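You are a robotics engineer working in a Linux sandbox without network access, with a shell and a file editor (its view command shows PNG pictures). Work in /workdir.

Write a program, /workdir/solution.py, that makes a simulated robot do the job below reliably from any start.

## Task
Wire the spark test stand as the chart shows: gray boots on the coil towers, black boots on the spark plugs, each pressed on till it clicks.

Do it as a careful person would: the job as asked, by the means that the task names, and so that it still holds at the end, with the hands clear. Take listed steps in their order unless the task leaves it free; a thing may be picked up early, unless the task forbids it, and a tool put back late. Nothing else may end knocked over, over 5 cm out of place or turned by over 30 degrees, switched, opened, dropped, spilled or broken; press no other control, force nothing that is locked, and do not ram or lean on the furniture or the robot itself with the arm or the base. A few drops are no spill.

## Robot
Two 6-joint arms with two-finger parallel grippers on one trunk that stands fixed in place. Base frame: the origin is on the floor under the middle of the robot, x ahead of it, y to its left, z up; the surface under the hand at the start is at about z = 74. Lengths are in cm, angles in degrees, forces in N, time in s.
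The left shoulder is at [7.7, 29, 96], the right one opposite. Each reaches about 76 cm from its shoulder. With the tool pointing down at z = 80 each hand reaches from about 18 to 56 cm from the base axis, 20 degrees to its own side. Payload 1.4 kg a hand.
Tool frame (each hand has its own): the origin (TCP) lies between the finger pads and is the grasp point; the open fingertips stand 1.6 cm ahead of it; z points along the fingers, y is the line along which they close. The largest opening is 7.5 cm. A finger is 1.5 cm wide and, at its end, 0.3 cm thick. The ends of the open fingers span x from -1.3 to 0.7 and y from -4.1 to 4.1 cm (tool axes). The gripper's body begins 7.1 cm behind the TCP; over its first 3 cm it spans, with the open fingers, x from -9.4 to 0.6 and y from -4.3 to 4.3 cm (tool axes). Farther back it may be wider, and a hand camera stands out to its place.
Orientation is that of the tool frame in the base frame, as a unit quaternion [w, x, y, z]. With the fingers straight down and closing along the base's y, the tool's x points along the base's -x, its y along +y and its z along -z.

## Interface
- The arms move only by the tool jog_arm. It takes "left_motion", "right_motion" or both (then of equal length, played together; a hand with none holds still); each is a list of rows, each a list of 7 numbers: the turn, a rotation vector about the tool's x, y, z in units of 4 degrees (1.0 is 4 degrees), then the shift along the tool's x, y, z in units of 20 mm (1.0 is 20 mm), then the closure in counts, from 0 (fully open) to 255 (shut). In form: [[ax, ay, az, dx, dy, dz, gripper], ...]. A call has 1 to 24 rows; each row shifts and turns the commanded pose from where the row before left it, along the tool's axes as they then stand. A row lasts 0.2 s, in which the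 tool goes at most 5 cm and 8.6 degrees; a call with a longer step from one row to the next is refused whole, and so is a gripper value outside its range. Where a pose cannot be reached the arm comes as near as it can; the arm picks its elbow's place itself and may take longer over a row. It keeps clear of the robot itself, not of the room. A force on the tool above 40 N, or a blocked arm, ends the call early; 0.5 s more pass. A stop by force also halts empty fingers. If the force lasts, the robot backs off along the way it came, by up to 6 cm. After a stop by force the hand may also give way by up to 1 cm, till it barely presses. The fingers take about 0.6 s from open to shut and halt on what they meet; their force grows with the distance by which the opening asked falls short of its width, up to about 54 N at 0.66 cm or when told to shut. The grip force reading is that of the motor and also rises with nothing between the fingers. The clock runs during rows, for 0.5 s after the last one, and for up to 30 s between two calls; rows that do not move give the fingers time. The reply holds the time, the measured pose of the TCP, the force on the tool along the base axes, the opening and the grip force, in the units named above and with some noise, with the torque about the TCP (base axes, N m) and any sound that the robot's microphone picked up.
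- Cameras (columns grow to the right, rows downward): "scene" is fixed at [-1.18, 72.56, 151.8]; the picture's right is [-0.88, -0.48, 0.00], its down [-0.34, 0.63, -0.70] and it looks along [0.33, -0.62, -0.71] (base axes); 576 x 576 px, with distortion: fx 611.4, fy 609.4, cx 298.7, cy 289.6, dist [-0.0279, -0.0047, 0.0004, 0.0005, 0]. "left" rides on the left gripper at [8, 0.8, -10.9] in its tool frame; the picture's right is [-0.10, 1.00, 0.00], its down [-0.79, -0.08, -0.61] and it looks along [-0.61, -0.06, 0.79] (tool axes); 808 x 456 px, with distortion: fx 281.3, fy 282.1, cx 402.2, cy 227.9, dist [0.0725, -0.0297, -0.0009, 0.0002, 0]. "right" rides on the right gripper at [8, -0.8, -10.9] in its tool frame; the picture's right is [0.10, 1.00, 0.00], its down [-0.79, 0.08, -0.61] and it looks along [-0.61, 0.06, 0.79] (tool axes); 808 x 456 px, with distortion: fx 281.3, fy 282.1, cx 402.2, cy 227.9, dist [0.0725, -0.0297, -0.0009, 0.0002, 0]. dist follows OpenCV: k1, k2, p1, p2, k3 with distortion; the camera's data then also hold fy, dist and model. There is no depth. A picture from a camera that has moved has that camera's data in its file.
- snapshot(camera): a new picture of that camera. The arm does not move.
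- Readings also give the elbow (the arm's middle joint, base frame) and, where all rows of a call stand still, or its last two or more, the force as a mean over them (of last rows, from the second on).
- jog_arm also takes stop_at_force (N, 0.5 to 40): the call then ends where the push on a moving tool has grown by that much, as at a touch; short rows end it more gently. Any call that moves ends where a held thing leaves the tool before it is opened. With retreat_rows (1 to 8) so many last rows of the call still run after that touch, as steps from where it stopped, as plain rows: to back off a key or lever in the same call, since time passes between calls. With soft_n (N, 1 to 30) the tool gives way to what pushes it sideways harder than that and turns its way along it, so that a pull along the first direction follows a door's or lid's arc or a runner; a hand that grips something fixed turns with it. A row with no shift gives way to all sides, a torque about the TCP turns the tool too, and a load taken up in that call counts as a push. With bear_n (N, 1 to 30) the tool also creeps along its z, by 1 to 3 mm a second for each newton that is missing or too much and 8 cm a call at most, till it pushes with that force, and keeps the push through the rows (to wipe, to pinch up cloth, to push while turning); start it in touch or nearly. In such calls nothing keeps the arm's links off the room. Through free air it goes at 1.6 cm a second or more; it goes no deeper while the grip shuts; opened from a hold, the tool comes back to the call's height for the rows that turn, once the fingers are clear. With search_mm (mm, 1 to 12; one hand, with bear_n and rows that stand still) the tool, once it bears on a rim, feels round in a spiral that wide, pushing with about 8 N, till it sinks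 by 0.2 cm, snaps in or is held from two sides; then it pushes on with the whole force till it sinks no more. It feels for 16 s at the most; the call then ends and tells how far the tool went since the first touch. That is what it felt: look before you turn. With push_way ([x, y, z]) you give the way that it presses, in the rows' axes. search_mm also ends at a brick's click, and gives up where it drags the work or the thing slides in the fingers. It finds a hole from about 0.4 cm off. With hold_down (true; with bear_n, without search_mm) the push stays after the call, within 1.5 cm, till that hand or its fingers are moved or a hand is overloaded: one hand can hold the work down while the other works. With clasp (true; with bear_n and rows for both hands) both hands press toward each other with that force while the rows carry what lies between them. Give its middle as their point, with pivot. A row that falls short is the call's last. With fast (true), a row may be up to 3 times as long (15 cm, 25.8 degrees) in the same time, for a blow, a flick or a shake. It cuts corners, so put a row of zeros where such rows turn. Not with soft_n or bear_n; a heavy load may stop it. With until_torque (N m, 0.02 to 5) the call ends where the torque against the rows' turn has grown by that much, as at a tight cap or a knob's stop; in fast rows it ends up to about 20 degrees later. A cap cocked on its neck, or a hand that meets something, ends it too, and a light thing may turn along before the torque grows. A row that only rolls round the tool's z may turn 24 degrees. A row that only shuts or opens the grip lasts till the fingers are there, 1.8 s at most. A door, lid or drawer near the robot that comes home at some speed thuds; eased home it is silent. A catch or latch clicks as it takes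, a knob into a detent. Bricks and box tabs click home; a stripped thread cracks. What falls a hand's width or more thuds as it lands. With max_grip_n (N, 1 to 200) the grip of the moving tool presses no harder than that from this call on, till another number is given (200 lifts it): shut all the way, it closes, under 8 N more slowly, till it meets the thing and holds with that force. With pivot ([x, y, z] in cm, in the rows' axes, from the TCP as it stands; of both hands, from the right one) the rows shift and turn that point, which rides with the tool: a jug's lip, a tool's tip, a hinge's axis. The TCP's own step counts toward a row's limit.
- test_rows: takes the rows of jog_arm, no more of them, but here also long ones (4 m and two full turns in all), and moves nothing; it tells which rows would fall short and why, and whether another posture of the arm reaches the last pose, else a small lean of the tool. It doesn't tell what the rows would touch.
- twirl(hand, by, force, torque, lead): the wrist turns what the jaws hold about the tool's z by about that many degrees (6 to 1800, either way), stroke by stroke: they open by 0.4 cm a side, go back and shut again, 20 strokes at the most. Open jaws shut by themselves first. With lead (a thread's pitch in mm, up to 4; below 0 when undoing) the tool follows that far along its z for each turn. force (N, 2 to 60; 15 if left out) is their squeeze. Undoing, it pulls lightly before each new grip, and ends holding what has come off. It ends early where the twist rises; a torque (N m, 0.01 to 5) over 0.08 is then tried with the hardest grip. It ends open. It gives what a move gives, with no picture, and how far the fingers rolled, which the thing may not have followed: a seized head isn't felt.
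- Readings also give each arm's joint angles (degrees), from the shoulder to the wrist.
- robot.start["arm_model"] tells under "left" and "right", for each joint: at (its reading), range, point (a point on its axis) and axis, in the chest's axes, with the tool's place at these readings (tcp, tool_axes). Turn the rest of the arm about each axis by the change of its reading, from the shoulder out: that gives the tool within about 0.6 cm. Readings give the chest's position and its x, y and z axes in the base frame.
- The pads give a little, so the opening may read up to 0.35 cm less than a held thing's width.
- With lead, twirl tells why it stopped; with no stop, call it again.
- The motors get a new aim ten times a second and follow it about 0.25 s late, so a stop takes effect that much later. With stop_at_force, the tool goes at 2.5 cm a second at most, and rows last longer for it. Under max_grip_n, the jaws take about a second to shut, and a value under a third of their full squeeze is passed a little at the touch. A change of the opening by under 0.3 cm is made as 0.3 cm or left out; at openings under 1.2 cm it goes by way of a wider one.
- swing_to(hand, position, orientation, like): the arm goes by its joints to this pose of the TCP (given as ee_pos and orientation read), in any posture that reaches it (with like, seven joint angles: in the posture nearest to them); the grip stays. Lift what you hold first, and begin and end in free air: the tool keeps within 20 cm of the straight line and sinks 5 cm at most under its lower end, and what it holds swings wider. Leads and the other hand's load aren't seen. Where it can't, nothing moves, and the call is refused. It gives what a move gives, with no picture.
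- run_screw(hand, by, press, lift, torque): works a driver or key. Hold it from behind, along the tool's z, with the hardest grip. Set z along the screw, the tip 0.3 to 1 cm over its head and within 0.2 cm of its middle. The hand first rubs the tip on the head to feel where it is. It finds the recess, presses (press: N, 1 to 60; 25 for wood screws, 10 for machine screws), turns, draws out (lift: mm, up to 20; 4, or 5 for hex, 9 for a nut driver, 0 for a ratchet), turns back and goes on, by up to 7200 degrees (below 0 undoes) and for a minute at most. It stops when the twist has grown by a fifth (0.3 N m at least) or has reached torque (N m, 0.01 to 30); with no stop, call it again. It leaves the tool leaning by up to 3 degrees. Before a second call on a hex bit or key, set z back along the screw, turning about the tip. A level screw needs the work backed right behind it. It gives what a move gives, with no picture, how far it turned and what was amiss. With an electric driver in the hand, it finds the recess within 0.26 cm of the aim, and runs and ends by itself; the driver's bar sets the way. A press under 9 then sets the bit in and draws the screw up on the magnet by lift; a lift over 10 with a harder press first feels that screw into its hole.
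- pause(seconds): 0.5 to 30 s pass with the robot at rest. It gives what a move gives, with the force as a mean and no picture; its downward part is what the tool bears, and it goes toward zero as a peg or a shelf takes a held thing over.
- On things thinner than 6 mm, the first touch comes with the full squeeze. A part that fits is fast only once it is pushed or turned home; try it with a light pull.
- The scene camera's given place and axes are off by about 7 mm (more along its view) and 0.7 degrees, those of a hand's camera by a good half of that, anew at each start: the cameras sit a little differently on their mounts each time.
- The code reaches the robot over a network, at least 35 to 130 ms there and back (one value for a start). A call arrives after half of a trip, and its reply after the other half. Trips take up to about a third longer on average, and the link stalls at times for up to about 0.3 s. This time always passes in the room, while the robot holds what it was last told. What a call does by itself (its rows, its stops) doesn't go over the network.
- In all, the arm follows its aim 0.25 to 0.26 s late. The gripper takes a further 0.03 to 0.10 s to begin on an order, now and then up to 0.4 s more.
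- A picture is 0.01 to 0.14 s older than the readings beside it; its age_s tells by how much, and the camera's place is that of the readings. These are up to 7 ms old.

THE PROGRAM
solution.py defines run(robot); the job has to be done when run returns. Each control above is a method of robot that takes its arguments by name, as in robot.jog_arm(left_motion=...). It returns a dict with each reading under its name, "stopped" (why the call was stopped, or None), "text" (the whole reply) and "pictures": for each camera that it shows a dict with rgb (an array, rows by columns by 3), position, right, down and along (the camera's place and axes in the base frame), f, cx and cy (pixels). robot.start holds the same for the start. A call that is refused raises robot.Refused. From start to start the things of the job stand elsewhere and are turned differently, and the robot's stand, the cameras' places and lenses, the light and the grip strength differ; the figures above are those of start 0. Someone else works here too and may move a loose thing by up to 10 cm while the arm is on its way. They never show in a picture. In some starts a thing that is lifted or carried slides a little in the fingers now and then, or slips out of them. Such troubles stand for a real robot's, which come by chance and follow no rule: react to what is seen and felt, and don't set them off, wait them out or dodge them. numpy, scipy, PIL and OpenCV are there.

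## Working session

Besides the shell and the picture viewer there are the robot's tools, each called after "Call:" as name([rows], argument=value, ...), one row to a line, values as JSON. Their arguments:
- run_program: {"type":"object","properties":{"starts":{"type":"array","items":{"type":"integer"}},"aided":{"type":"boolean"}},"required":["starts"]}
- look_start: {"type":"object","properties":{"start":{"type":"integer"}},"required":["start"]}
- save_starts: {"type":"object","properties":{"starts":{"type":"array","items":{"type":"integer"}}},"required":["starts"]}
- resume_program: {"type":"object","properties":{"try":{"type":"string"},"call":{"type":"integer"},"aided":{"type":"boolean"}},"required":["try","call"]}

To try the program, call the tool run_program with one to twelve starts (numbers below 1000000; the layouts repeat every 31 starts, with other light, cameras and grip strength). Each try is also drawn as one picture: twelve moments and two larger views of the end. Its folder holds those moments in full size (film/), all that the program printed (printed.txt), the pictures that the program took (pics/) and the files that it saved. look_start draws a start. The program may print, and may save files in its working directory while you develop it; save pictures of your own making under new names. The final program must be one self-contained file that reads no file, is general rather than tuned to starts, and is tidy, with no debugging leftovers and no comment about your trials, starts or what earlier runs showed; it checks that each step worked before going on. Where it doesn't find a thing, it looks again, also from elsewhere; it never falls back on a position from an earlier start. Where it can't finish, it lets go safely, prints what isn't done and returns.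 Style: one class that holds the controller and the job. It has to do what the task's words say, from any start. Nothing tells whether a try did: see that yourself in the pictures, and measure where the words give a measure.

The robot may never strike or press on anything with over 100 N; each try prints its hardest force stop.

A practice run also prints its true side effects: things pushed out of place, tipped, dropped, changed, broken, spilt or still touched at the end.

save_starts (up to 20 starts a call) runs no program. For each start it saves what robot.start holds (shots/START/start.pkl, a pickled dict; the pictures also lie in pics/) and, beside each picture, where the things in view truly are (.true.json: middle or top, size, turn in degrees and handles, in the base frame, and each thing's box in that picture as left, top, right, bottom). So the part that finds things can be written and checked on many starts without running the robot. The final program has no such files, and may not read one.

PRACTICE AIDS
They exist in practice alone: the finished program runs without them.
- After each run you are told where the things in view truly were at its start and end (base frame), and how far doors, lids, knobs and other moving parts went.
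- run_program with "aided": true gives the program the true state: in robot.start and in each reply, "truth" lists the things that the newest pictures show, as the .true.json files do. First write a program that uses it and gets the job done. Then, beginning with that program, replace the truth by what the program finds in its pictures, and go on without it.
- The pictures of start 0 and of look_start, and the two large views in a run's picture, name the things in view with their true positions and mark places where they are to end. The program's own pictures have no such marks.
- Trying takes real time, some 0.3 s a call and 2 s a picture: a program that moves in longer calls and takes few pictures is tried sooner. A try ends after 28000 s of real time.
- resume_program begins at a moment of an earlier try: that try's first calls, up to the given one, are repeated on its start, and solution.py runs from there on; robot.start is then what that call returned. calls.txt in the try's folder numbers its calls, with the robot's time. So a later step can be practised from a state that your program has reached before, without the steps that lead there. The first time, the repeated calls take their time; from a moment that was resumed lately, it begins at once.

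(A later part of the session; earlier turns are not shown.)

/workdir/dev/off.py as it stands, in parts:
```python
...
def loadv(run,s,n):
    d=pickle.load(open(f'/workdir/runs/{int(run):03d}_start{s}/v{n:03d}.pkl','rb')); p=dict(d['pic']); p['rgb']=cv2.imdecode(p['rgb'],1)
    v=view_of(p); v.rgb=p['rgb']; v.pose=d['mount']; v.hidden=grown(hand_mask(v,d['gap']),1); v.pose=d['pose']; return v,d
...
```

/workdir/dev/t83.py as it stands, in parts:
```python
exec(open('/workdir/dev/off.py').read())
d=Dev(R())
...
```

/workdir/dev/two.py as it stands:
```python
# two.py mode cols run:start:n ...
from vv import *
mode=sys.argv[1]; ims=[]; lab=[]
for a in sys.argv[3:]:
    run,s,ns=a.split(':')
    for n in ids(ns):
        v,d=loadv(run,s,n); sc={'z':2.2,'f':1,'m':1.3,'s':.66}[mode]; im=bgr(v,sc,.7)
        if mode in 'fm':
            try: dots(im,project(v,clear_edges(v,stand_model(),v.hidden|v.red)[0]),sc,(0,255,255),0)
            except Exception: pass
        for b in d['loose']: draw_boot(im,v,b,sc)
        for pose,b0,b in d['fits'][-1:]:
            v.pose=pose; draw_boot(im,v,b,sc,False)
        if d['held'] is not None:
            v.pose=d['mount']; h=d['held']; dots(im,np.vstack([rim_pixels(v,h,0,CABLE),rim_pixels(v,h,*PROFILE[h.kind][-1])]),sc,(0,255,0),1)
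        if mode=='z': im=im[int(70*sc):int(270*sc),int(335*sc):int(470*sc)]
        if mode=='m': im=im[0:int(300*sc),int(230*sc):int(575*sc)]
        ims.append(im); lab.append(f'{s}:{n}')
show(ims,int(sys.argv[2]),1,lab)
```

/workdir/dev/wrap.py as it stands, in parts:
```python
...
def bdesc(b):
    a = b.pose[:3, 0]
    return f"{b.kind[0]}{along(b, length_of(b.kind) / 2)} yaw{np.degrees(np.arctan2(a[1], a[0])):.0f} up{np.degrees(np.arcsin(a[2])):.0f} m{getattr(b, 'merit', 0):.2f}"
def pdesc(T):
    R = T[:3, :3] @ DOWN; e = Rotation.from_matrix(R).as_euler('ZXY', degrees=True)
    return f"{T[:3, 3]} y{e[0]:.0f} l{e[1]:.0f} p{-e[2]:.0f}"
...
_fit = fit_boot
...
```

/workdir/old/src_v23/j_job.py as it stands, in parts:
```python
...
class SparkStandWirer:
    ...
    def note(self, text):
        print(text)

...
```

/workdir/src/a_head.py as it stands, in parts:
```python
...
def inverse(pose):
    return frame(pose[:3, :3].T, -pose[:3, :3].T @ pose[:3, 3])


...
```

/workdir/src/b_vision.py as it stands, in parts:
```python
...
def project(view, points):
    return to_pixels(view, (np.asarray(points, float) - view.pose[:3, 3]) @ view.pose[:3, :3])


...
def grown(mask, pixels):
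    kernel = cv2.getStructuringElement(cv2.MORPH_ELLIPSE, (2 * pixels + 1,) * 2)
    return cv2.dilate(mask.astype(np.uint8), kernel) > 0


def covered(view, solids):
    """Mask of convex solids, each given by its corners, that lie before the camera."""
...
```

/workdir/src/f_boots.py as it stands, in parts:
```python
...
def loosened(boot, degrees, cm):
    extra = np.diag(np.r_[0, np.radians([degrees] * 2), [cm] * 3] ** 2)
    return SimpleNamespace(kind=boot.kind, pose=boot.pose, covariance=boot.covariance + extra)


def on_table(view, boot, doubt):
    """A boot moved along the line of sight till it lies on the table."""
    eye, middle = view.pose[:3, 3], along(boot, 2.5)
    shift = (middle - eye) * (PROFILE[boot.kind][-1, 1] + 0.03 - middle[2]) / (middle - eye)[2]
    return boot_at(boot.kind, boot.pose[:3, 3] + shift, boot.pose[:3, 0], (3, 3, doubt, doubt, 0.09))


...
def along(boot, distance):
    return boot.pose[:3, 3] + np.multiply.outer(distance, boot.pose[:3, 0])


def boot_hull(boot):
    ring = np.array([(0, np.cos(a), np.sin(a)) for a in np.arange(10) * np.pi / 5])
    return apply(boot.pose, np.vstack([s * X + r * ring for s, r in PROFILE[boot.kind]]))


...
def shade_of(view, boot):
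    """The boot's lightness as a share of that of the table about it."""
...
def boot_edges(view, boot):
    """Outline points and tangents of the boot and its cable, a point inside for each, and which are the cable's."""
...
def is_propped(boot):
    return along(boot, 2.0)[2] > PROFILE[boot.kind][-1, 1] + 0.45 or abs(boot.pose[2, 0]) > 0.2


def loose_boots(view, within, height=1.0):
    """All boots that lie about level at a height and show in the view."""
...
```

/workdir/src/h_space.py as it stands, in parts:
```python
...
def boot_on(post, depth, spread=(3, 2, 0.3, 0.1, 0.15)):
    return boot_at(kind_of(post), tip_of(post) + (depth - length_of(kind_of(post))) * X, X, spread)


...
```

View /workdir/dev/z.png

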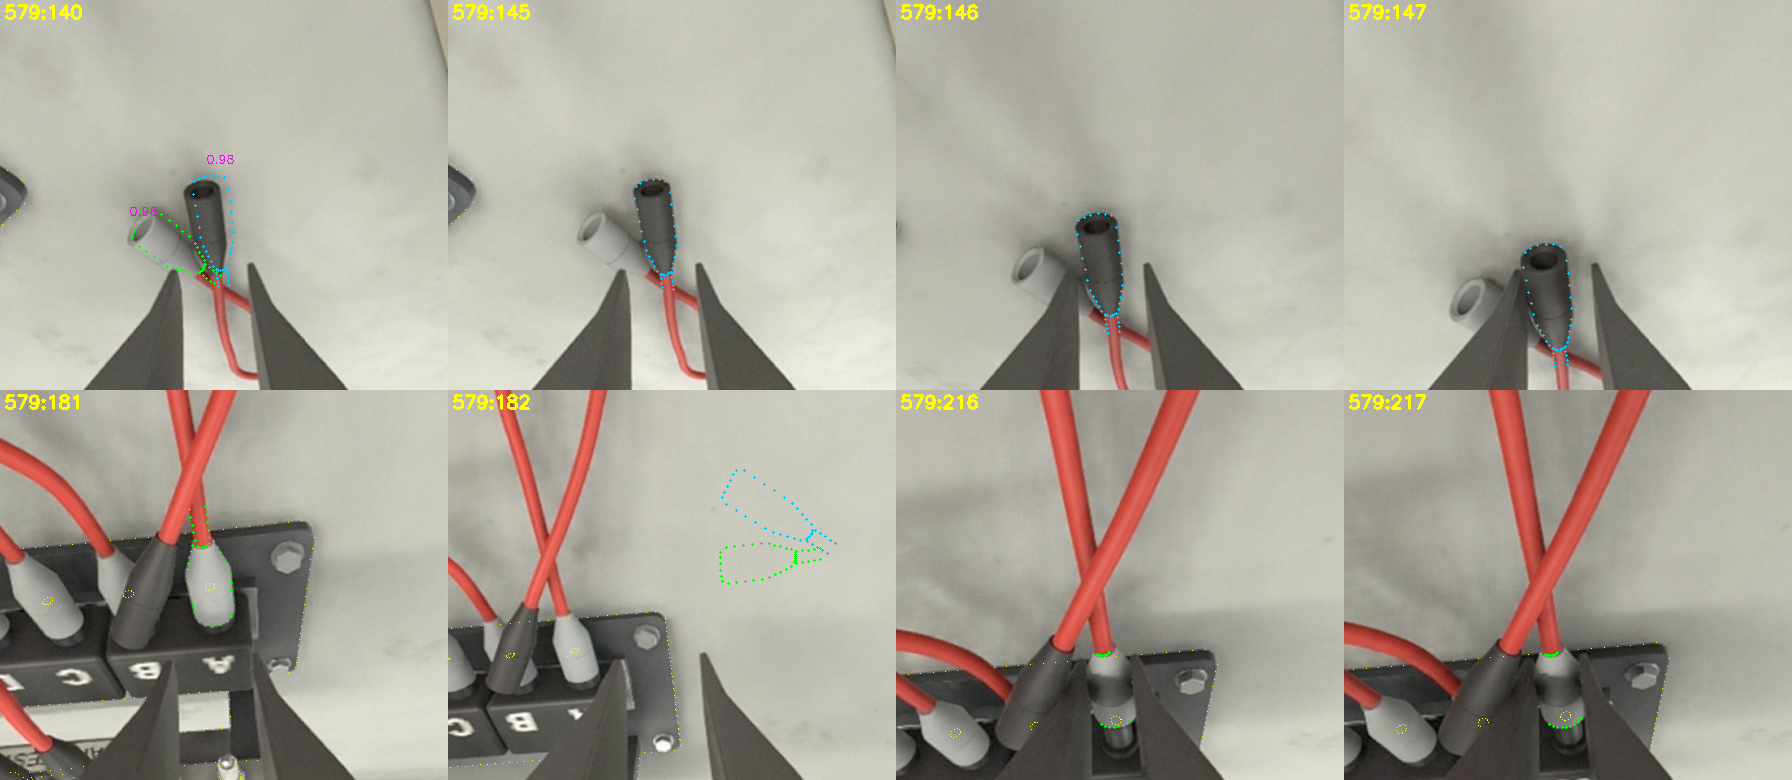

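```bash
cd /workdir; for f in $(grep -l "held thing left" runs/0[23]*/log.txt); do echo "--- $f: $(tail -n 3 $(dirname $f)/printed.txt | tr '\n' '|' | cut -c1-200)"; grep -n "== op\|held thing left\|# NOTE\|# BLACK" $f | cut -c1-130 | grep -B1 -A6 "held thing left" | cut -c1-110; done 2>&1 | head -150
```

```text
--- runs/026_start43/log.txt: move D 6: the black boot wasn't found|move D 6: the black boot wasn't found|op 17 t 1134.6 real 1857 8 on|
286:    # BLACK look 52 b[ -3.1  -14.05   0.95] yaw-21 up-1 m1.04
299:      !! call 247 stopped in row 3 (right hand): the held thing left the tool; the commanded pose is now t
301:    # NOTE c247 look 55 the arm was stopped on its way
304:== op 6 F->5 c250 t370 real 609
311:    # BLACK look 57 b[ -2.27 -15.05   1.65] yaw-25 up5 m1.02
334:    # BLACK look 60 b[ -3.42 -16.17   0.95] yaw-32 up-0 m1.04
373:== op 7 G->G c307 t453 real 744
462:== op 8 G->6 c376 t574 real 959
--- runs/026_start73/log.txt: move C 3: the arm was stopped on its way|All leads are wired.|op 24 t 1877.8 real 3474 16 on|
1247:    # BLACK look 188 b[-4.6  16.88  0.88] yaw38 up-1 m1.04
1260:      !! call 1061 stopped in row 5 (left hand): the held thing left the tool; the commanded pose is now 
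1262:    # NOTE c1061 look 191 the arm was stopped on its way
1265:== op 18 C->3 c1064 t1467 real 2612
1272:    # BLACK look 193 b[-2.99 17.06  0.84] yaw32 up-1 m1.04
1312:== op 19 B->B c1103 t1516 real 2703
1401:== op 20 B->2 c1174 t1626 real 2932
1407:    # BLACK look 218 b[-2.66 19.13  0.85] yaw26 up-1 m1.04
--- runs/031_start313/log.txt: move F 5: the arm was stopped on its way|move F 5: the arm was stopped on its way|op 9 t 606.6 real 1089 5 on|
442:    # BLACK look 76 b[ -4.54 -16.99   0.82] yaw-38 up-1 m1.04
455:      !! call 345 stopped in row 10 (right hand): the held thing left the tool; the commanded pose is now 
457:    # NOTE c345 look 79 the arm was stopped on its way
460:== op 7 F->5 c348 t566 real 1026
467:    # BLACK look 81 b[ -0.82 -13.17   1.29] yaw-10 up-2 m0.95
489:    # NOTE c367 look 82 the arm was stopped on its way
496:    # NOTE c370 look 82 the arm was stopped on its way
503:    # NOTE c373 look 82 the arm was stopped on its way
--- runs/031_start337/log.txt: move H 5: the black boot wasn't found|move H 5: the black boot wasn't found|op 18 t 1395.4 real 2632 9 on|
74:    # BLACK look 16 b[-3.09  8.72  1.14] yaw17 up2 m1.03
87:      !! call 71 stopped in row 6 (left hand): the held thing left the tool; the commanded pose is now the 
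89:    # NOTE c71 look 19 the arm was stopped on its way
92:== op 2 D->3 c74 t118 real 226
99:    # BLACK look 21 b[-1.25  9.18  3.87] yaw9 up2 m0.93
123:    # BLACK look 24 b[-2.11 11.09  1.68] yaw25 up4 m1.02
147:    # BLACK look 27 b[-3.68 11.83  0.78] yaw32 up-1 m1.04
186:== op 3 E->E c145 t218 real 415
--- runs/033_start438/log.txt: move B B: the boot has slipped|All leads are wired.|op 23 t 1624.8 real 2805 16 on|
366:    # BLACK look 65 b[ -4.58 -18.99   0.91] yaw-41 up-1 m1.04
378:      !! call 292 stopped in row 3 (right hand): the held thing left the tool; the commanded pose is now t
380:    # NOTE c292 look 68 the arm was stopped on its way
383:== op 6 F->5 c295 t518 real 950
390:    # BLACK look 70 b[ -4.1  -18.42   0.88] yaw-38 up-1 m1.04
429:== op 7 G->G c337 t573 real 1045
488:== op 8 G->6 c386 t644 real 1172
495:    # BLACK look 88 b[ -3.7  -20.22   0.88] yaw-30 up-1 m1.04
--- runs/033_start449/log.txt: move B 2: the arm was stopped on its way|All leads are wired.|op 21 t 1476.7 real 2527 16 on|
909:    # BLACK look 154 b[-3.05 18.21  0.86] yaw20 up-0 m1.04
922:      !! call 782 stopped in row 5 (left hand): the held thing left the tool; the commanded pose is now th
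924:    # NOTE c782 look 157 the arm was stopped on its way
927:== op 17 B->2 c785 t1152 real 2098
934:    # BLACK look 159 b[-1.17 18.09  2.07] yaw18 up5 m1.01
958:    # BLACK look 162 b[-2.79 18.82  0.85] yaw27 up-1 m1.04
1001:== op 18 A->A c847 t1237 real 2195
1091:== op 19 C->1 c924 t1347 real 2346
--- runs/033_start457/log.txt: move B B: the boot has slipped|All leads are wired.|op 22 t 1359.7 real 2422 16 on|
773:    # BLACK look 130 b[-4.02 16.37  0.83] yaw34 up-1 m1.04
785:      !! call 653 stopped in row 3 (left hand): the held thing left the tool; the commanded pose is now th
787:    # NOTE c653 look 133 the arm was stopped on its way
790:== op 15 C->3 c656 t902 real 1696
797:    # BLACK look 135 b[-3.01 16.1   0.81] yaw30 up-1 m1.04
839:== op 16 B->B c698 t952 real 1782
906:    # NOTE c751 look 158 the boot has slipped
909:== op 17 B->B c757 t1050 real 1960
--- runs/033_start459/log.txt: move C 3: the arm was stopped on its way|All leads are wired.|op 21 t 1546.1 real 2679 16 on|
891:    # BLACK look 135 b[-4.6  15.94  0.9 ] yaw38 up-1 m1.04
904:      !! call 730 stopped in row 6 (left hand): the held thing left the tool; the commanded pose is now th
906:    # NOTE c730 look 138 the arm was stopped on its way
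909:== op 15 C->3 c733 t1060 real 1958
916:    # BLACK look 140 b[-2.03 16.01  1.49] yaw27 up5 m1.01
940:    # BLACK look 143 b[-4.22 16.57  0.88] yaw36 up-1 m1.04
978:== op 16 B->B c787 t1140 real 2076
1035:== op 17 B->2 c836 t1211 real 2173
--- runs/035_start505/log.txt: move C C: the boot didn't click|All leads are wired.|op 22 t 1536.1 real 2780 16 on|
304:    # BLACK look 59 b[ -2.95 -10.8    0.78] yaw-1 up-1 m1.01
317:      !! call 265 stopped in row 5 (right hand): the held thing left the tool; the commanded pose is now t
319:    # NOTE c265 look 62 the arm was stopped on its way
322:== op 6 F->5 c268 t377 real 752
329:    # BLACK look 64 b[ -0.98 -13.85   1.5 ] yaw-14 up2 m0.94
353:    # BLACK look 67 b[ -3.04 -15.38   0.86] yaw-27 up-1 m1.04
392:== op 7 G->G c324 t455 real 884
508:== op 8 G->6 c423 t615 real 1157
--- runs/035_start520/log.txt: move H 5: the arm was stopped on its way|All leads are wired.|op 22 t 1531.9 real 2806 16 on|
724:    # BLACK look 128 b[ -1.55 -21.61   0.72] yaw-16 up-2 m1.04
736:      !! call 586 stopped in row 3 (right hand): the held thing left the tool; the commanded pose is now t
738:    # NOTE c586 look 131 the arm was stopped on its way
741:== op 14 H->5 c589 t862 real 1621
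748:    # BLACK look 133 b[ -1.09 -22.41   0.72] yaw-17 up-2 m1.04
791:== op 15 C->C c633 t919 real 1733
882:== op 16 C->3 c702 t1037 real 1936
888:    # BLACK look 158 b[-3.08 13.89  0.95] yaw17 up-1 m1.04
--- runs/035_start524/log.txt: move B 2: the arm was stopped on its way|lay_ready A 3: the hand can't get at the black boot|op 23 t 1796.9 real 3265 15 on|
1421:    # BLACK look 203 b[-3.   19.69  0.74] yaw28 up-1 m1.04
1434:      !! call 1198 stopped in row 5 (left hand): the held thing left the tool; the commanded pose is now 
1436:    # NOTE c1198 look 206 the arm was stopped on its way
1439:== op 22 B->2 c1201 t1603 real 3015
1446:    # BLACK look 208 b[-1.63 19.58  0.78] yaw23 up-1 m1.04
1472:    # BLACK look 211 b[-3.89 20.03  0.79] yaw33 up-1 m1.04
1516:== op 23 A->A c1261 t1685 real 3119
1608:    # BLACK look 236 b[-0.34 10.01  0.85] yaw-35 up-1 m0.86
--- runs/038_start574/log.txt: move F 7: the fingers missed the cable|move F 7: the fingers missed the cable|op 29 t 2391.8 real 4527 13 on|
1553:== op 24 F->7 c1255 t2084 real 3874
1570:      !! call 1268 stopped in row 7 (right hand): the held thing left the tool; the commanded pose is now
1572:    # NOTE c1268 look 294 the arm was stopped on its way
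1575:== op 25 F->7 c1271 t2103 real 3905
1587:    # BLACK look 298 b[ -3.89 -23.49   3.19] yaw-30 up-3 m0.98
1602:    # NOTE c1287 look 299 the fingers missed the cable
1605:== op 26 F->7 c1290 t2153 real 4000
1616:    # BLACK look 303 b[ -3.85 -23.45   3.35] yaw-29 up-0 m0.98
```

```bash
cd /workdir; cat dev/off.py; cat dev/vv.py | head -50; grep -h "# NOTE" runs/03[3-8]*/log.txt | sed 's/.*look [0-9]* //' | sed 's/come off .*/come off X/' | sort | uniq -c | sort -rn; grep "isn't where" runs/03[3-8]*/log.txt | sed 's/runs.0\([0-9]*\)_start\([0-9]*\).*look \([0-9]*\) the \([a-z]*\).*/\1:\2:\3 \4/' | tr '\n' ';'
```

```text
# offline harness: ideal arm
import pickle,sys,os,time
os.makedirs('/tmp/mock',exist_ok=True); os.chdir('/tmp/mock'); open('log.txt','w')
exec(open('/workdir/solution.py').read())
def W(*a): print(*a)
class R:
    class Refused(Exception): pass
    def __init__(s):
        s.start=pickle.load(open('/workdir/shots/0/start.pkl','rb')); s.r=dict(s.start); s.n=0; s.truth=None
    def jog_arm(s,**k):
        for h in HANDS:
            if h+'_motion' in k:
                T=frame(Rotation.from_quat(np.roll(s.r[h+'_orientation'],-1)).as_matrix(),s.r[h+'_ee_pos'])
                for row in k[h+'_motion']:
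                    assert np.linalg.norm(row[:3])*4<8.6 and np.linalg.norm(row[3:6])*2<5,row
                    T=T@nudge(np.array(row[:6])*np.repeat([np.radians(4),2],3))
                s.r=dict(s.r); s.r[h+'_orientation']=np.roll(Rotation.from_matrix(T[:3,:3]).as_quat(),1); s.r[h+'_ee_pos']=T[:3,3]; s.r[h+'_finger_gap']=max(7.5*(1-row[6]/255),1.8); s.r['stopped']=None; s.r['text']='t:'
        return s.r
def loadv(run,s,n):
    d=pickle.load(open(f'/workdir/runs/{int(run):03d}_start{s}/v{n:03d}.pkl','rb')); p=dict(d['pic']); p['rgb']=cv2.imdecode(p['rgb'],1)
    v=view_of(p); v.rgb=p['rgb']; v.pose=d['mount']; v.hidden=grown(hand_mask(v,d['gap']),1); v.pose=d['pose']; return v,d
def state(run,s,n):
    "state at the leads file of look n"
    L=pickle.load(open(f'/workdir/runs/{run:03d}_start{s}/leads{n:03d}.pkl','rb')); V=[loadv(run,s,k) for k in L['shots']]; e=V[-1][1]
    d=Dev(R()); d.errors=e['errors']; d.hand=e['hand']; d.depths=e['depths']; d.loose=L['loose']; d.offset={h:joint_errors(d.errors,h).copy() for h in HANDS}
    for l in filter(None,[L['best']]+L['lying']): l.on_top=getattr(l,'on_top',False)
    d.chart=chart_balls(find_chart([v for v,_ in V])[0]); return d,[l for l in [L['best']]+L['lying'] if l]
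# vv.py run start n,n,n [z|f] [cols]
from lib import *
def loadv(run,s,n):
    d=pickle.load(open(f'/workdir/runs/{int(run):03d}_start{s}/v{n:03d}.pkl','rb')); p=dict(d['pic']); p['rgb']=cv2.imdecode(p['rgb'],1)
    v=View(p); v.pose=d['mount']; v.hidden=grown(hand_mask(v,d['gap']),1); v.pose=d['pose']; return v,d
def ids(a): return [k for x in a.split(',') for k in (range(int(x.split('-')[0]),int(x.split('-')[-1])+1))]
if __name__=='__main__':
    mode=sys.argv[4] if len(sys.argv)>4 else 'z'; ims=[]; N=ids(sys.argv[3])
    for n in N:
        v,d=loadv(sys.argv[1],sys.argv[2],n); sc={'z':2.2,'f':1,'m':1.3,'s':.66}[mode]; im=bgr(v,sc,.7)
        if mode in 'fm':
            try: dots(im,project(v,clear_edges(v,stand_model(),v.hidden|v.red)[0]),sc,(0,255,255),0)
            except Exception: pass
        for b in d['loose']: draw_boot(im,v,b,sc)
        for pose,b0,b in d['fits'][-1:]:
            v.pose=pose; draw_boot(im,v,b,sc,False)
        if d['held'] is not None:
            v.pose=d['mount']; h=d['held']; dots(im,np.vstack([rim_pixels(v,h,0,CABLE),rim_pixels(v,h,*PROFILE[h.kind][-1])]),sc,(0,255,0),1)
        if mode=='z': im=im[int(90*sc):int(270*sc),int(335*sc):int(470*sc)]
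        if mode=='m': im=im[0:int(300*sc),int(230*sc):int(575*sc)]
        ims.append(im)
    show(ims,int(sys.argv[5]) if len(sys.argv)>5 else {'z':6,'f':2,'m':4,'s':3}[mode],1,N)
     20 the boot isn't where it was seen
     20 the arm was stopped on its way
     17 the black boot wasn't found
     16 the boot has turned in the fingers
     15 the boot wouldn't go on
     14 the fingers missed the cable
     10 no loose lead was found
      7 the gray boot isn't on its tower
      6 the fingers didn't get down beside the boot
      5 the boot has come off X
      3 the hand can't get at the black boot
      3 the boot has slipped
      3 the boot didn't click
      2 the hand met something before the post
      2 the hand can't get at the boot
      2 the cable isn't where it was seen
      1 the fingers missed the boot
      1 the fingers didn't shut on the boot alone
33:437:151 boot;34:470:87 boot;34:475:158 boot;34:475:241 boot;34:477:231 cable;34:477:243 boot;34:487:223 boot;34:493:24 boot;35:497:104 boot;35:516:217 boot;35:518:116 boot;35:518:130 boot;35:524:21 boot;37:530:195 boot;37:557:121 boot;38:558:286 cable;38:563:54 boot;38:563:166 boot;38:574:62 boot;38:574:117 boot;38:579:140 boot;38:579:147 boot;
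```

```bash
cd /workdir/dev; cat > t90.py <<'EOF'
exec(open('/workdir/dev/off.py').read())
cases="33:437:151;34:470:87;34:475:158;34:475:241;34:477:243;34:487:223;34:493:24;35:497:104;35:516:217;35:518:116;35:518:130;35:524:21;37:530:195;37:557:121;38:563:54;38:563:166;38:574:62;38:574:117;38:579:140;38:579:147".split(';')
ims=[]
for c in cases:
    r,s,n=c.split(':'); v,d=loadv(r,s,int(n))
    F=d['fits']
    if F:
        _,b0,b=F[0]
    else:
        p=d['expected']; L=d['loose']
        if not L: print(c,'none'); continue
        tcp=(d['pose']@inverse(d['mount']))[:3,3]
        b0=min(L,key=lambda b:np.linalg.norm((along(b,2.5)-tcp)[:2])); b=_fit(v,loosened(b0,3,0.2) if is_propped(b0) else on_table(v,b0,0.3))
    print(c,bdesc(b0),'->',bdesc(b),'end %.2f share %.2f shade %.2f'%(b.end,(b.merit+1.1-1.6*b.end)/.6,shade_of(v,b)),len(F))
    im=np.ascontiguousarray((255*(v.rgb/255.)**.75).astype(np.uint8)[...,::-1]); im=cv2.resize(im,None,fx=1.6,fy=1.6)
    for bb,col in ((b,(0,255,0)),):
        for p in project(v,boot_edges(v,bb)[0]): cv2.circle(im,tuple(np.int32(p*1.6+.3)),0,col,2)
    cx,cy=np.int32(project(v,along(b0,1.5))*1.6); cx=np.clip(cx,150,im.shape[1]-150); cy=np.clip(cy,130,im.shape[0]-130)
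    im=im[cy-130:cy+130,cx-150:cx+150].copy(); cv2.putText(im,c,(2,14),0,.5,(0,255,255),1); ims.append(im)
while len(ims)%5: ims.append(ims[0]*0)
cv2.imwrite('/workdir/dev/z.png',np.vstack([np.hstack(ims[i:i+5]) for i in range(0,len(ims),5)]))
EOF
python t90.py
```

```text
33:437:151 g[  5.05 -24.06   1.05] yaw133 up-1 m0.00 -> g[  4.99 -24.04   1.06] yaw134 up-1 m0.22 end 0.49 share 0.90 shade 0.62 1
34:470:87 g[ 15.09 -16.77   1.02] yaw120 up3 m0.00 -> g[ 14.99 -16.64   1.03] yaw119 up4 m-1.25 end -0.21 share 0.31 shade 0.23 1
34:475:158 g[13.07 32.2   1.04] yaw-100 up0 m0.00 -> g[13.16 32.08  0.98] yaw-97 up-1 m0.29 end 0.72 share 0.40 shade 0.77 1
34:475:241 b[-4.42  5.83  3.53] yaw-28 up2 m0.82 -> b[-3.65  3.47  1.84] yaw-33 up-0 m1.01 end 1.00 share 0.86 shade 0.27 0
34:477:243 g[-4.65 22.89  1.07] yaw-109 up-4 m0.00 -> g[-4.56 22.82  1.07] yaw-108 up-4 m-1.41 end -0.21 share 0.04 shade 0.87 1
34:487:223 g[ 16.05 -29.9    1.04] yaw118 up-0 m0.00 -> g[ 15.97 -30.25   1.06] yaw118 up1 m0.34 end 0.62 share 0.75 shade 0.52 1
34:493:24 b[-3.13 13.02  0.89] yaw34 up0 m0.00 -> b[-3.02 12.73  0.89] yaw32 up0 m-1.34 end -0.21 share 0.15 shade 0.89 1
35:497:104 g[ 21.13 -26.7    1.04] yaw125 up0 m0.00 -> g[ 21.22 -26.95   1.14] yaw129 up3 m0.42 end 0.72 share 0.62 shade 0.63 1
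35:516:217 g[21.05 25.19  1.18] yaw-94 up-1 m0.92 -> g[21.29 25.95  1.16] yaw-96 up1 m0.15 end 0.44 share 0.90 shade 0.86 0
35:518:116 g[ 16.03 -29.8    1.05] yaw117 up-2 m0.00 -> g[ 16.09 -29.35   0.95] yaw117 up-4 m-0.29 end 0.25 share 0.68 shade 0.22 1
35:518:130 g[ 23.42 -35.44   2.49] yaw85 up9 m0.00 -> g[ 23.36 -35.23   2.43] yaw85 up9 m0.23 end 0.49 share 0.90 shade 0.45 1
35:524:21 b[-3.94 12.24  0.89] yaw31 up1 m0.00 -> b[-3.97 12.56  0.98] yaw32 up3 m-1.34 end -0.21 share 0.15 shade 0.92 1
37:530:195 g[  5.1  -24.16   1.02] yaw133 up3 m0.00 -> g[  5.11 -24.24   1.08] yaw133 up5 m0.35 end 0.58 share 0.87 shade 0.75 1
37:557:121 g[-11.71 -16.78   1.32] yaw118 up6 m0.71 -> g[-11.82 -16.34   0.94] yaw116 up4 m0.55 end 0.88 share 0.40 shade 0.75 0
38:563:54 g[19.18 28.07  2.34] yaw-84 up23 m0.00 -> g[19.14 27.98  2.45] yaw-85 up24 m0.36 end 0.57 share 0.90 shade 0.58 1
38:563:166 g[ 15.15 -16.99   0.93] yaw120 up-0 m1.04 -> g[ 15.12 -16.95   1.01] yaw119 up-1 m-1.25 end -0.21 share 0.31 shade 1.00 0
38:574:62 g[ 5.78 23.59  0.93] yaw-135 up0 m0.96 -> g[ 5.73 23.51  1.  ] yaw-134 up-2 m0.61 end 0.75 share 0.83 shade 0.85 0
38:574:117 g[12.46 27.62  2.06] yaw-122 up4 m0.00 -> g[12.63 27.55  2.07] yaw-119 up5 m-1.08 end -0.18 share 0.50 shade 0.36 1
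38:579:140 b[-5.91 26.42  0.87] yaw-123 up-6 m0.98 -> b[-5.37 26.55  1.07] yaw-123 up-3 m0.34 end 0.56 share 0.90 shade 0.29 0
38:579:147 b[-5.43 26.45  0.87] yaw-122 up-10 m0.00 -> b[-5.39 26.53  0.88] yaw-122 up-11 m0.43 end 0.64 share 0.83 shade 0.29 1
```

View /workdir/dev/z.png

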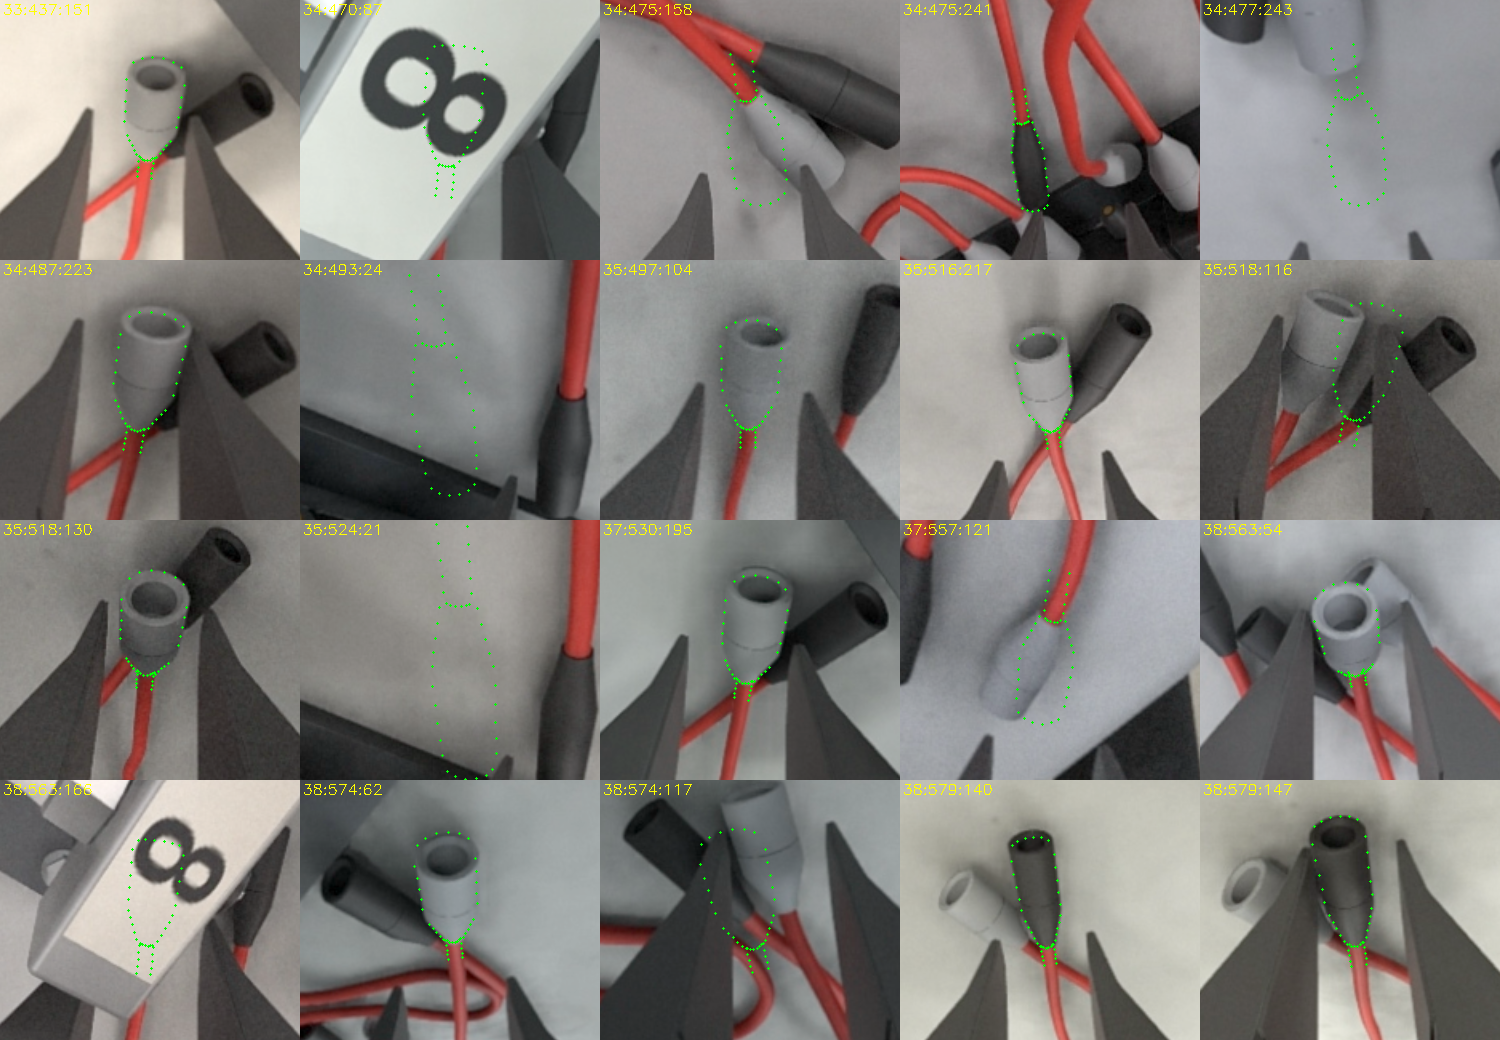

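```bash
cd /workdir/dev; cat > t91.py <<'EOF'
exec(open('/workdir/dev/off.py').read())
for r,s,ns in ((38,574,range(295,299)),(38,579,(182,183)),(35,524,(235,236)),(34,475,(239,240))):
  for n in ns:
    v,d=loadv(r,s,n)
    M=[boot_on(p,x) for p,x in d['depths'].items()]
    v.hidden|=grown(covered(v,[boot_hull(b) for b in M]),4)
    print(r,s,n,pdesc(d['pose']@inverse(d['mount'])))
    _sf=shade_fits
    shade_fits=lambda v,b,slack=0: b.kind=='black'
    for h in (1,3.5,6):
        print('   ',h,'; '.join(bdesc(b)+' sh%.2f e%.2f'%(shade_of(v,b),b.end) for b in loose_boots(v,37,h)))
    shade_fits=_sf
EOF
python t90.py >/dev/null; python t91.py; python two.py f 2 38:574:295,296,298 35:524:235
```

```text
38 574 295 [ -5.72 -12.36  12.29] y-0 l-0 p10
    1 b[ -3.32 -23.94   0.82] yaw-30 up-1 m0.98 sh0.29 e0.96
    3.5 b[ -4.44 -22.81   3.1 ] yaw-30 up-4 m0.84 sh0.29 e0.96
    6 b[ -5.58 -21.38   5.83] yaw-26 up-3 m0.76 sh0.28 e0.96; b[-3.84 -4.03  5.85] yaw68 up0 m0.75 sh0.29 e0.84; b[ -3.97 -10.     5.98] yaw-67 up0 m0.71 sh0.35 e0.88; b[2.03 8.31 5.98] yaw149 up-0 m0.60 sh0.42 e0.82
38 574 296 [ -5.76 -17.23  12.44] y60 l0 p10
    1 b[ -3.35 -24.01   0.87] yaw-29 up-0 m0.92 sh0.33 e0.93
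    3.5 b[-17.65 -16.43   3.11] yaw146 up-5 m0.62 sh0.49 e0.97
    6 
38 574 297 [-4.41 -5.48 12.54] y40 l0 p0
    1 b[9.54 7.38 0.77] yaw-64 up-4 m0.60 sh0.46 e0.82
    3.5 b[-3.71 20.15  3.16] yaw32 up-4 m0.91 sh0.20 e0.92
    6 b[-4.25 16.32  5.69] yaw33 up-4 m0.90 sh0.23 e0.91; b[-3.95 15.37  6.08] yaw71 up3 m0.60 sh0.27 e0.85
38 574 298 [ -3.46 -19.51  12.54] y-20 l0 p-0
    1 b[ -3.33 -24.05   0.82] yaw-30 up-1 m1.04 sh0.29 e1.00
    3.5 b[ -3.89 -23.49   3.21] yaw-30 up-2 m0.98 sh0.28 e1.00
    6 b[ -4.37 -22.82   5.88] yaw-26 up1 m0.82 sh0.27 e1.00
38 579 182 [-2.58 19.8  11.75] y-0 l-0 p-0
    1 b[0.21 9.51 0.83] yaw-36 up-1 m0.80 sh0.36 e1.00
    3.5 b[-0.8  10.69  3.36] yaw-34 up0 m0.70 sh0.36 e1.00; b[-4.59 -7.82  3.55] yaw-74 up3 m0.70 sh0.13 e0.81
    6 
38 579 183 [-4.24 22.08 11.98] y-60 l-0 p0
    1 
    3.5 
    6 
35 524 235 [-3.32 20.01 12.17] y0 l0 p0
    1 b[-0.34 10.01  0.85] yaw-35 up-1 m0.85 sh0.38 e0.97; b[11.2  -0.49  0.94] yaw-74 up1 m0.66 sh0.43 e0.76
    3.5 b[-1.3  11.08  3.35] yaw-34 up0 m0.79 sh0.37 e0.96
    6 b[-2.31 12.16  5.89] yaw-34 up1 m0.73 sh0.35 e0.96
35 524 236 [-4.39 22.81 12.4 ] y-60 l0 p0
    1 
    3.5 
    6 
34 475 239 [-6.11 14.95 10.88] y-40 l0 p20
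    1 b[-2.9   3.64  0.96] yaw-20 up1 m0.63 sh0.29 e0.95
    3.5 b[-4.45  5.87  3.34] yaw-28 up-2 m0.82 sh0.21 e0.91
    6 b[-5.77  8.35  5.8 ] yaw-29 up-1 m0.77 sh0.21 e0.92
34 475 240 [-2.63 27.89 10.78] y20 l-0 p-1
    1 b[-0.24 11.43  0.97] yaw60 up2 m0.69 sh0.49 e0.91
    3.5 b[-2.3  13.52  3.35] yaw54 up-1 m0.63 sh0.67 e0.87
    6 b[-2.25 15.03  5.69] yaw59 up-1 m0.71 sh0.42 e0.89
```

View /workdir/dev/z.png

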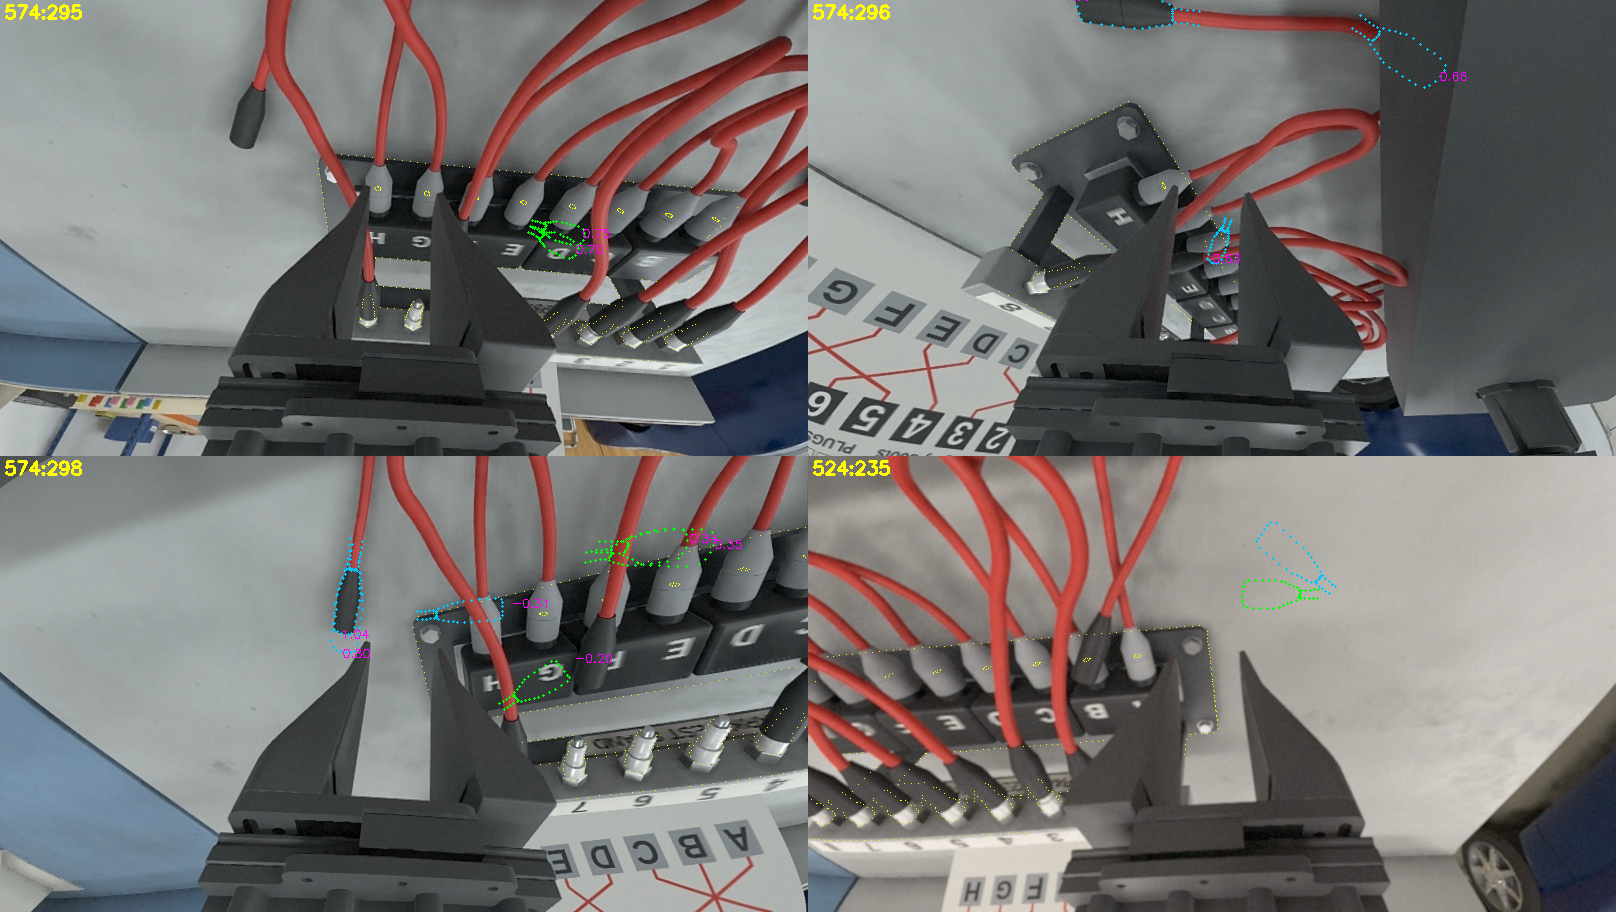

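```bash
cd /workdir/dev; cat > t92.py <<'EOF'
import re,glob,collections
T=collections.defaultdict(list)
for f in sorted(glob.glob('/workdir/runs/03[3-8]*/log.txt')):
    txt=open(f).read()
    for op in re.split(r'\n(?=== op )',txt):
        m=re.match(r'== op (\d+) (\w)->(\w)',op)
        if not m or not m[3].isalpha(): continue
        h=re.findall(r'look \d+ c\d+ \w share \S+ at \[([^\]]*)\] y(\S+) l(\S+) p(\S+) corr.*\n    held \w+ (\S+) grip \[([^\]]*)\] y(\S+) l\S+ p(\S+)',op)
        if not h: continue
        g=h[0]; note=re.findall(r'# NOTE c\d+ look \d+ (.*)',op)
        ok='snap' in op
        T[(round(float(g[3])/4.5)*4.5,abs(round(float(g[2])/7)*7))].append((ok,f.split('/')[3][1:].replace('_start',':')+':'+m[1]+m[3]+' '+(note[0][4:24] if note else ''), len(re.findall('slide',op))))
for k in sorted(T):
    v=T[k]; print(k,len(v),'fail',[x[1] for x in v if not x[0]],'retry',sum(x[2]>1 for x in v if x[0]))
EOF
python t92.py | cut -c1-420
```

```text
(4.5, 35) 1 fail [] retry 0
(9.0, 0) 22 fail [] retry 1
(9.0, 7) 2 fail [] retry 0
(9.0, 14) 2 fail [] retry 0
(9.0, 28) 1 fail [] retry 0
(13.5, 0) 71 fail ['35:521:2E boot has turned in t'] retry 0
(13.5, 7) 41 fail ['33:438:17B boot has slipped', "34:493:15C boot wouldn't go on", '34:493:18B hand met something b', '34:493:19B boot has turned in t', '34:493:20B boot has turned in t', "34:493:21B boot wouldn't go on", "35:516:15B boot didn't click", "35:516:17B boot wouldn't go on", '35:524:15C boot has turned in t', "35:524:16C boot wouldn't go on", "35:524:17C boot didn't click"] retry 6
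(13.5, 14) 1 fail [] retry 0
(13.5, 21) 1 fail [] retry 1
(18.0, 0) 38 fail ['38:579:4B boot has come off B', '38:579:11A hand met something b'] retry 1
(18.0, 7) 8 fail [] retry 1
(22.5, 0) 190 fail ['38:559:4B boot has come off B'] retry 1
(22.5, 7) 30 fail ["35:516:18B boot wouldn't go on", "37:531:4B boot wouldn't go on"] retry 1
(22.5, 35) 1 fail [] retry 0
(27.0, 0) 17 fail ["34:494:5F boot wouldn't go on", "34:494:7F boot wouldn't go on"] retry 0
(27.0, 7) 32 fail ['33:457:16B boot has slipped', "34:494:19B boot wouldn't go on", "35:505:14C boot didn't click"] retry 0
(31.5, 0) 6 fail [] retry 0
(31.5, 7) 4 fail [] retry 1
(31.5, 21) 2 fail [] retry 0
(36.0, 0) 1 fail [] retry 0
(36.0, 7) 5 fail ['33:453:15B boot has slipped'] retry 1
(40.5, 0) 2 fail ["34:494:6F boot wouldn't go on"] retry 0
(40.5, 21) 3 fail ["38:558:12F boot wouldn't go on", "38:558:13F boot wouldn't go on", "38:558:14F boot wouldn't go on"] retry 0
(45.0, 7) 1 fail [] retry 0
```

```bash
cd /workdir; for a in "38 559" "38 579" "37 531"; do echo "--- $a"; python dev/lg.py $a 4 hsvb | cut -c1-330 | tail -n 22 | grep -v "PINCH\|LEAD"; done
```

```text
--- 38 559
== op 4 B->B c184 t272 real 589
   boot g[8.41 29.92 0.9] yaw-91 up7 m0.97
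   held moved 0.59 grip [1.38 0.11 0.9] y-1 l0 p37 mouth [-1.52 10.04 3.13]
   held moved 0.03 grip [1.38 0.13 0.9] y-1 l1 p37 mouth [-0.63 9.77 3.78]
   held moved 0.01 grip [1.37 0.14 0.9] y-1 l1 p37 mouth [-0.71 10.06 3.71]
     slide B 3.2 -0.19/3(0.0,0.2) 0.16/2 0.67/4 0.81/5 0.85/5 0.88/5 0.91/5 0.94/2 0.98/4 1.01/6 1.05/8 1.11/12 1.20/13(0.2,0.0) 1.27/18(0.2,0.0) 1.36/19(0.3,0.1) 1.41/24(0.3,0.0) 1.47/27(0.4,0.0) 1.51/28(0.4,0.0) 1.57/28(0.4,0.0) 1.63/32(0.4,0.0)
!! call 258 stopped in row 2 (left hand): the force on the tool passed its limit at 40 N (the readings are from after the stop); the commanded pose is
     0.37/2(0.8,-0.7) 0.88/3(0.6,-0.5)
     slide B -0.5 0.72/-1(0.2,-0.1) 0.67/-2 0.66/-2(-0.3,0.1) 0.32/-2 -0.11/-2 -0.51/-4 0.65/1(-0.4,0.5)
   held moved 0.01 grip [1.37 0.14 0.89] y-1 l1 p37 mouth [-0.58 10.05 4.01]
     slide B 3.2 -0.13/2(-0.0,0.3) 0.35/2(-0.0,0.3) 0.83/2(-0.1,0.2) 0.89/4 0.92/2 0.94/4 0.99/6 1.01/5 1.04/6 1.08/10 1.13/11 1.18/11 1.24/16(0.2,0.2) 1.32/16(0.2,0.3) 1.40/20(0.3,0.3) 1.46/19(0.3,0.3) 1.51/23(0.4,0.2) 1.57/24(0.4,0.2) 1.62/27(0.4,0.2)
!! call 291 stopped in row 2 (left hand): the force on the tool passed its limit at 40 N (the readings are from after the stop); the commanded pose is
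     0.53/-0(0.6,-0.4) 0.92/1(0.5,-0.2)
   seen B g[-0.95 10.12 3.95] yaw-1 up2 m-0.95 mouth [1.15 0.08 0.28]
# NOTE c296 look 62 the boot has come off B
--- 38 579
!! call 355 stopped in row 2 (left hand): the force on the tool changed by as much as was asked; the commanded pose now lies on the row's line, as far
!! swing 365
   boot g[0.24 26.39 1.14] yaw-50 up10 m0.77
   held moved 0.14 grip [1.43 0.16 1.12] y-1 l0 p22 mouth [-1.48 10.09 3.77]
   held moved 0.06 grip [1.42 0.2 1.11] y-1 l1 p22 mouth [-0.63 9.86 3.78]
     slide B 3.2 0.04/2 0.50/4 0.88/2 1.27/2 1.38/3 1.43/4 1.44/0 1.45/3 1.48/5 1.55/2 1.57/9 1.60/7 1.69/13 1.74/10 1.81/9 1.85/12 1.90/22 2.00/24 2.08/23
!! call 410 stopped in row 2 (left hand): the arm was blocked; the commanded pose is now the measured one ['stopped in row 2 (left hand): the arm was 
     0.82/2(0.2,-0.4) 1.44/2(0.1,-0.2)
     slide B -0.5 1.34/-2 1.32/-0 1.08/-0 0.59/-2 0.24/-3 -0.12/-5 -0.55/-2 0.71/-0(-0.2,0.3)
   held moved 0.06 grip [1.37 0.21 1.09] y-1 l1 p22 mouth [-0.55 10 4]
     slide B 3.2 0.09/2(-0.1,0.4) 0.59/2(-0.0,0.3) 0.92/1(0.0,0.2) 1.40/2 1.43/4 1.45/-0 1.49/4 1.52/3 1.58/2 1.63/7 1.65/5 1.68/8(0.0,0.2) 1.74/7(0.1,0.2) 1.78/11(0.1,0.3) 1.82/14(0.1,0.3) 1.90/18(0.1,0.3) 1.96/20(0.1,0.3) 2.06/23(0.1,0.3) 2.14/26(0.1,0.3)
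!! call 445 stopped in row 2 (left hand): the arm was blocked; the commanded pose is now the measured one ['stopped in row 2 (left hand): the arm was 
     0.61/3(0.3,-0.1) 1.50/3
   seen B g[-0.68 9.75 3.78] yaw-4 up1 m-1.11 mouth [1.41 -0.4 0.04]
# NOTE c450 look 92 the boot has come off B
--- 37 531
!! call 246 None ["left hand out of reach, approached as far as the arm can: row 1 (row 1: the arm would meet the robot's body; short by 1.1 cm and 1.
   held moved 0.00 grip [2.11 0.02 0.81] y-0 l0 p23 mouth [-0.5 10.26 4.5]
!! call 248 None ["left hand out of reach, approached as far as the arm can: row 1 (row 1: the arm would meet the robot's body; short by 1.0 cm and 1.
   held moved 0.00 grip [2.12 0.02 0.81] y-0 l0 p23 mouth [-0.5 10.25 4.49]
!! call 250 None ["left hand out of reach, approached as far as the arm can: row 1 (row 1: the arm would meet the robot's body; short by 1.0 cm and 1.
   held moved 0.01 grip [2.12 0.02 0.82] y-0 l0 p23 mouth [-0.51 10.25 4.48]
!! call 252 None ["left hand out of reach, approached as far as the arm can: row 1 (row 1: the arm would meet the robot's body; short by 0.9 cm and 1.
!! call 253 None ["left hand out of reach, approached as far as the arm can: row 1 (row 1: the arm would meet the robot's body; short by 0.4 cm and 1.
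   held moved 0.00 grip [2.12 0.02 0.82] y-0 l0 p23 mouth [-0.51 10.24 4.49]
!! call 255 None ["left hand out of reach, approached as far as the arm can: row 1 (row 1: the arm would meet the robot's body; short by 0.5 cm and 1.
   held moved 0.00 grip [2.12 0.02 0.82] y-0 l0 p23 mouth [-0.52 10.24 4.47]
!! call 257 None ["left hand out of reach, approached as far as the arm can: row 1 (row 1: the arm would meet the robot's body; short by 0.4 cm and 1.
   held moved 0.00 grip [2.12 0.02 0.82] y-0 l0 p23 mouth [-0.53 10.25 4.47]
!! call 259 None ["left hand out of reach, approached as far as the arm can: row 1 (row 1: the arm would meet the robot's body; short by 1.3 cm and 1.
!! call 260 None ["left hand out of reach, approached as far as the arm can: row 1 (row 1: the arm would meet the robot's body; short by 1.2 cm and 1.
   held moved 0.00 grip [2.12 0.02 0.82] y-0 l0 p23 mouth [-0.54 10.24 4.47]
!! call 262 None ["left hand out of reach, approached as far as the arm can: row 1 (row 1: the arm would meet the robot's body; short by 1.2 cm and 1.
   held moved 0.00 grip [2.12 0.02 0.81] y-0 l0 p23 mouth [-0.53 10.24 4.47]
!! call 264 None ["left hand out of reach, approached as far as the arm can: row 1 (row 1: the arm would meet the robot's body; short by 1.2 cm and 1.
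   held moved 0.00 grip [2.12 0.02 0.82] y-0 l0 p23 mouth [-0.53 10.24 4.46]
# NOTE c265 look 71 the boot wouldn't go on
!! call 266 None ["left hand out of reach, approached as far as the arm can: row 1 (row 1: the arm would meet the robot's body; short by 0.9 cm and 0.
```

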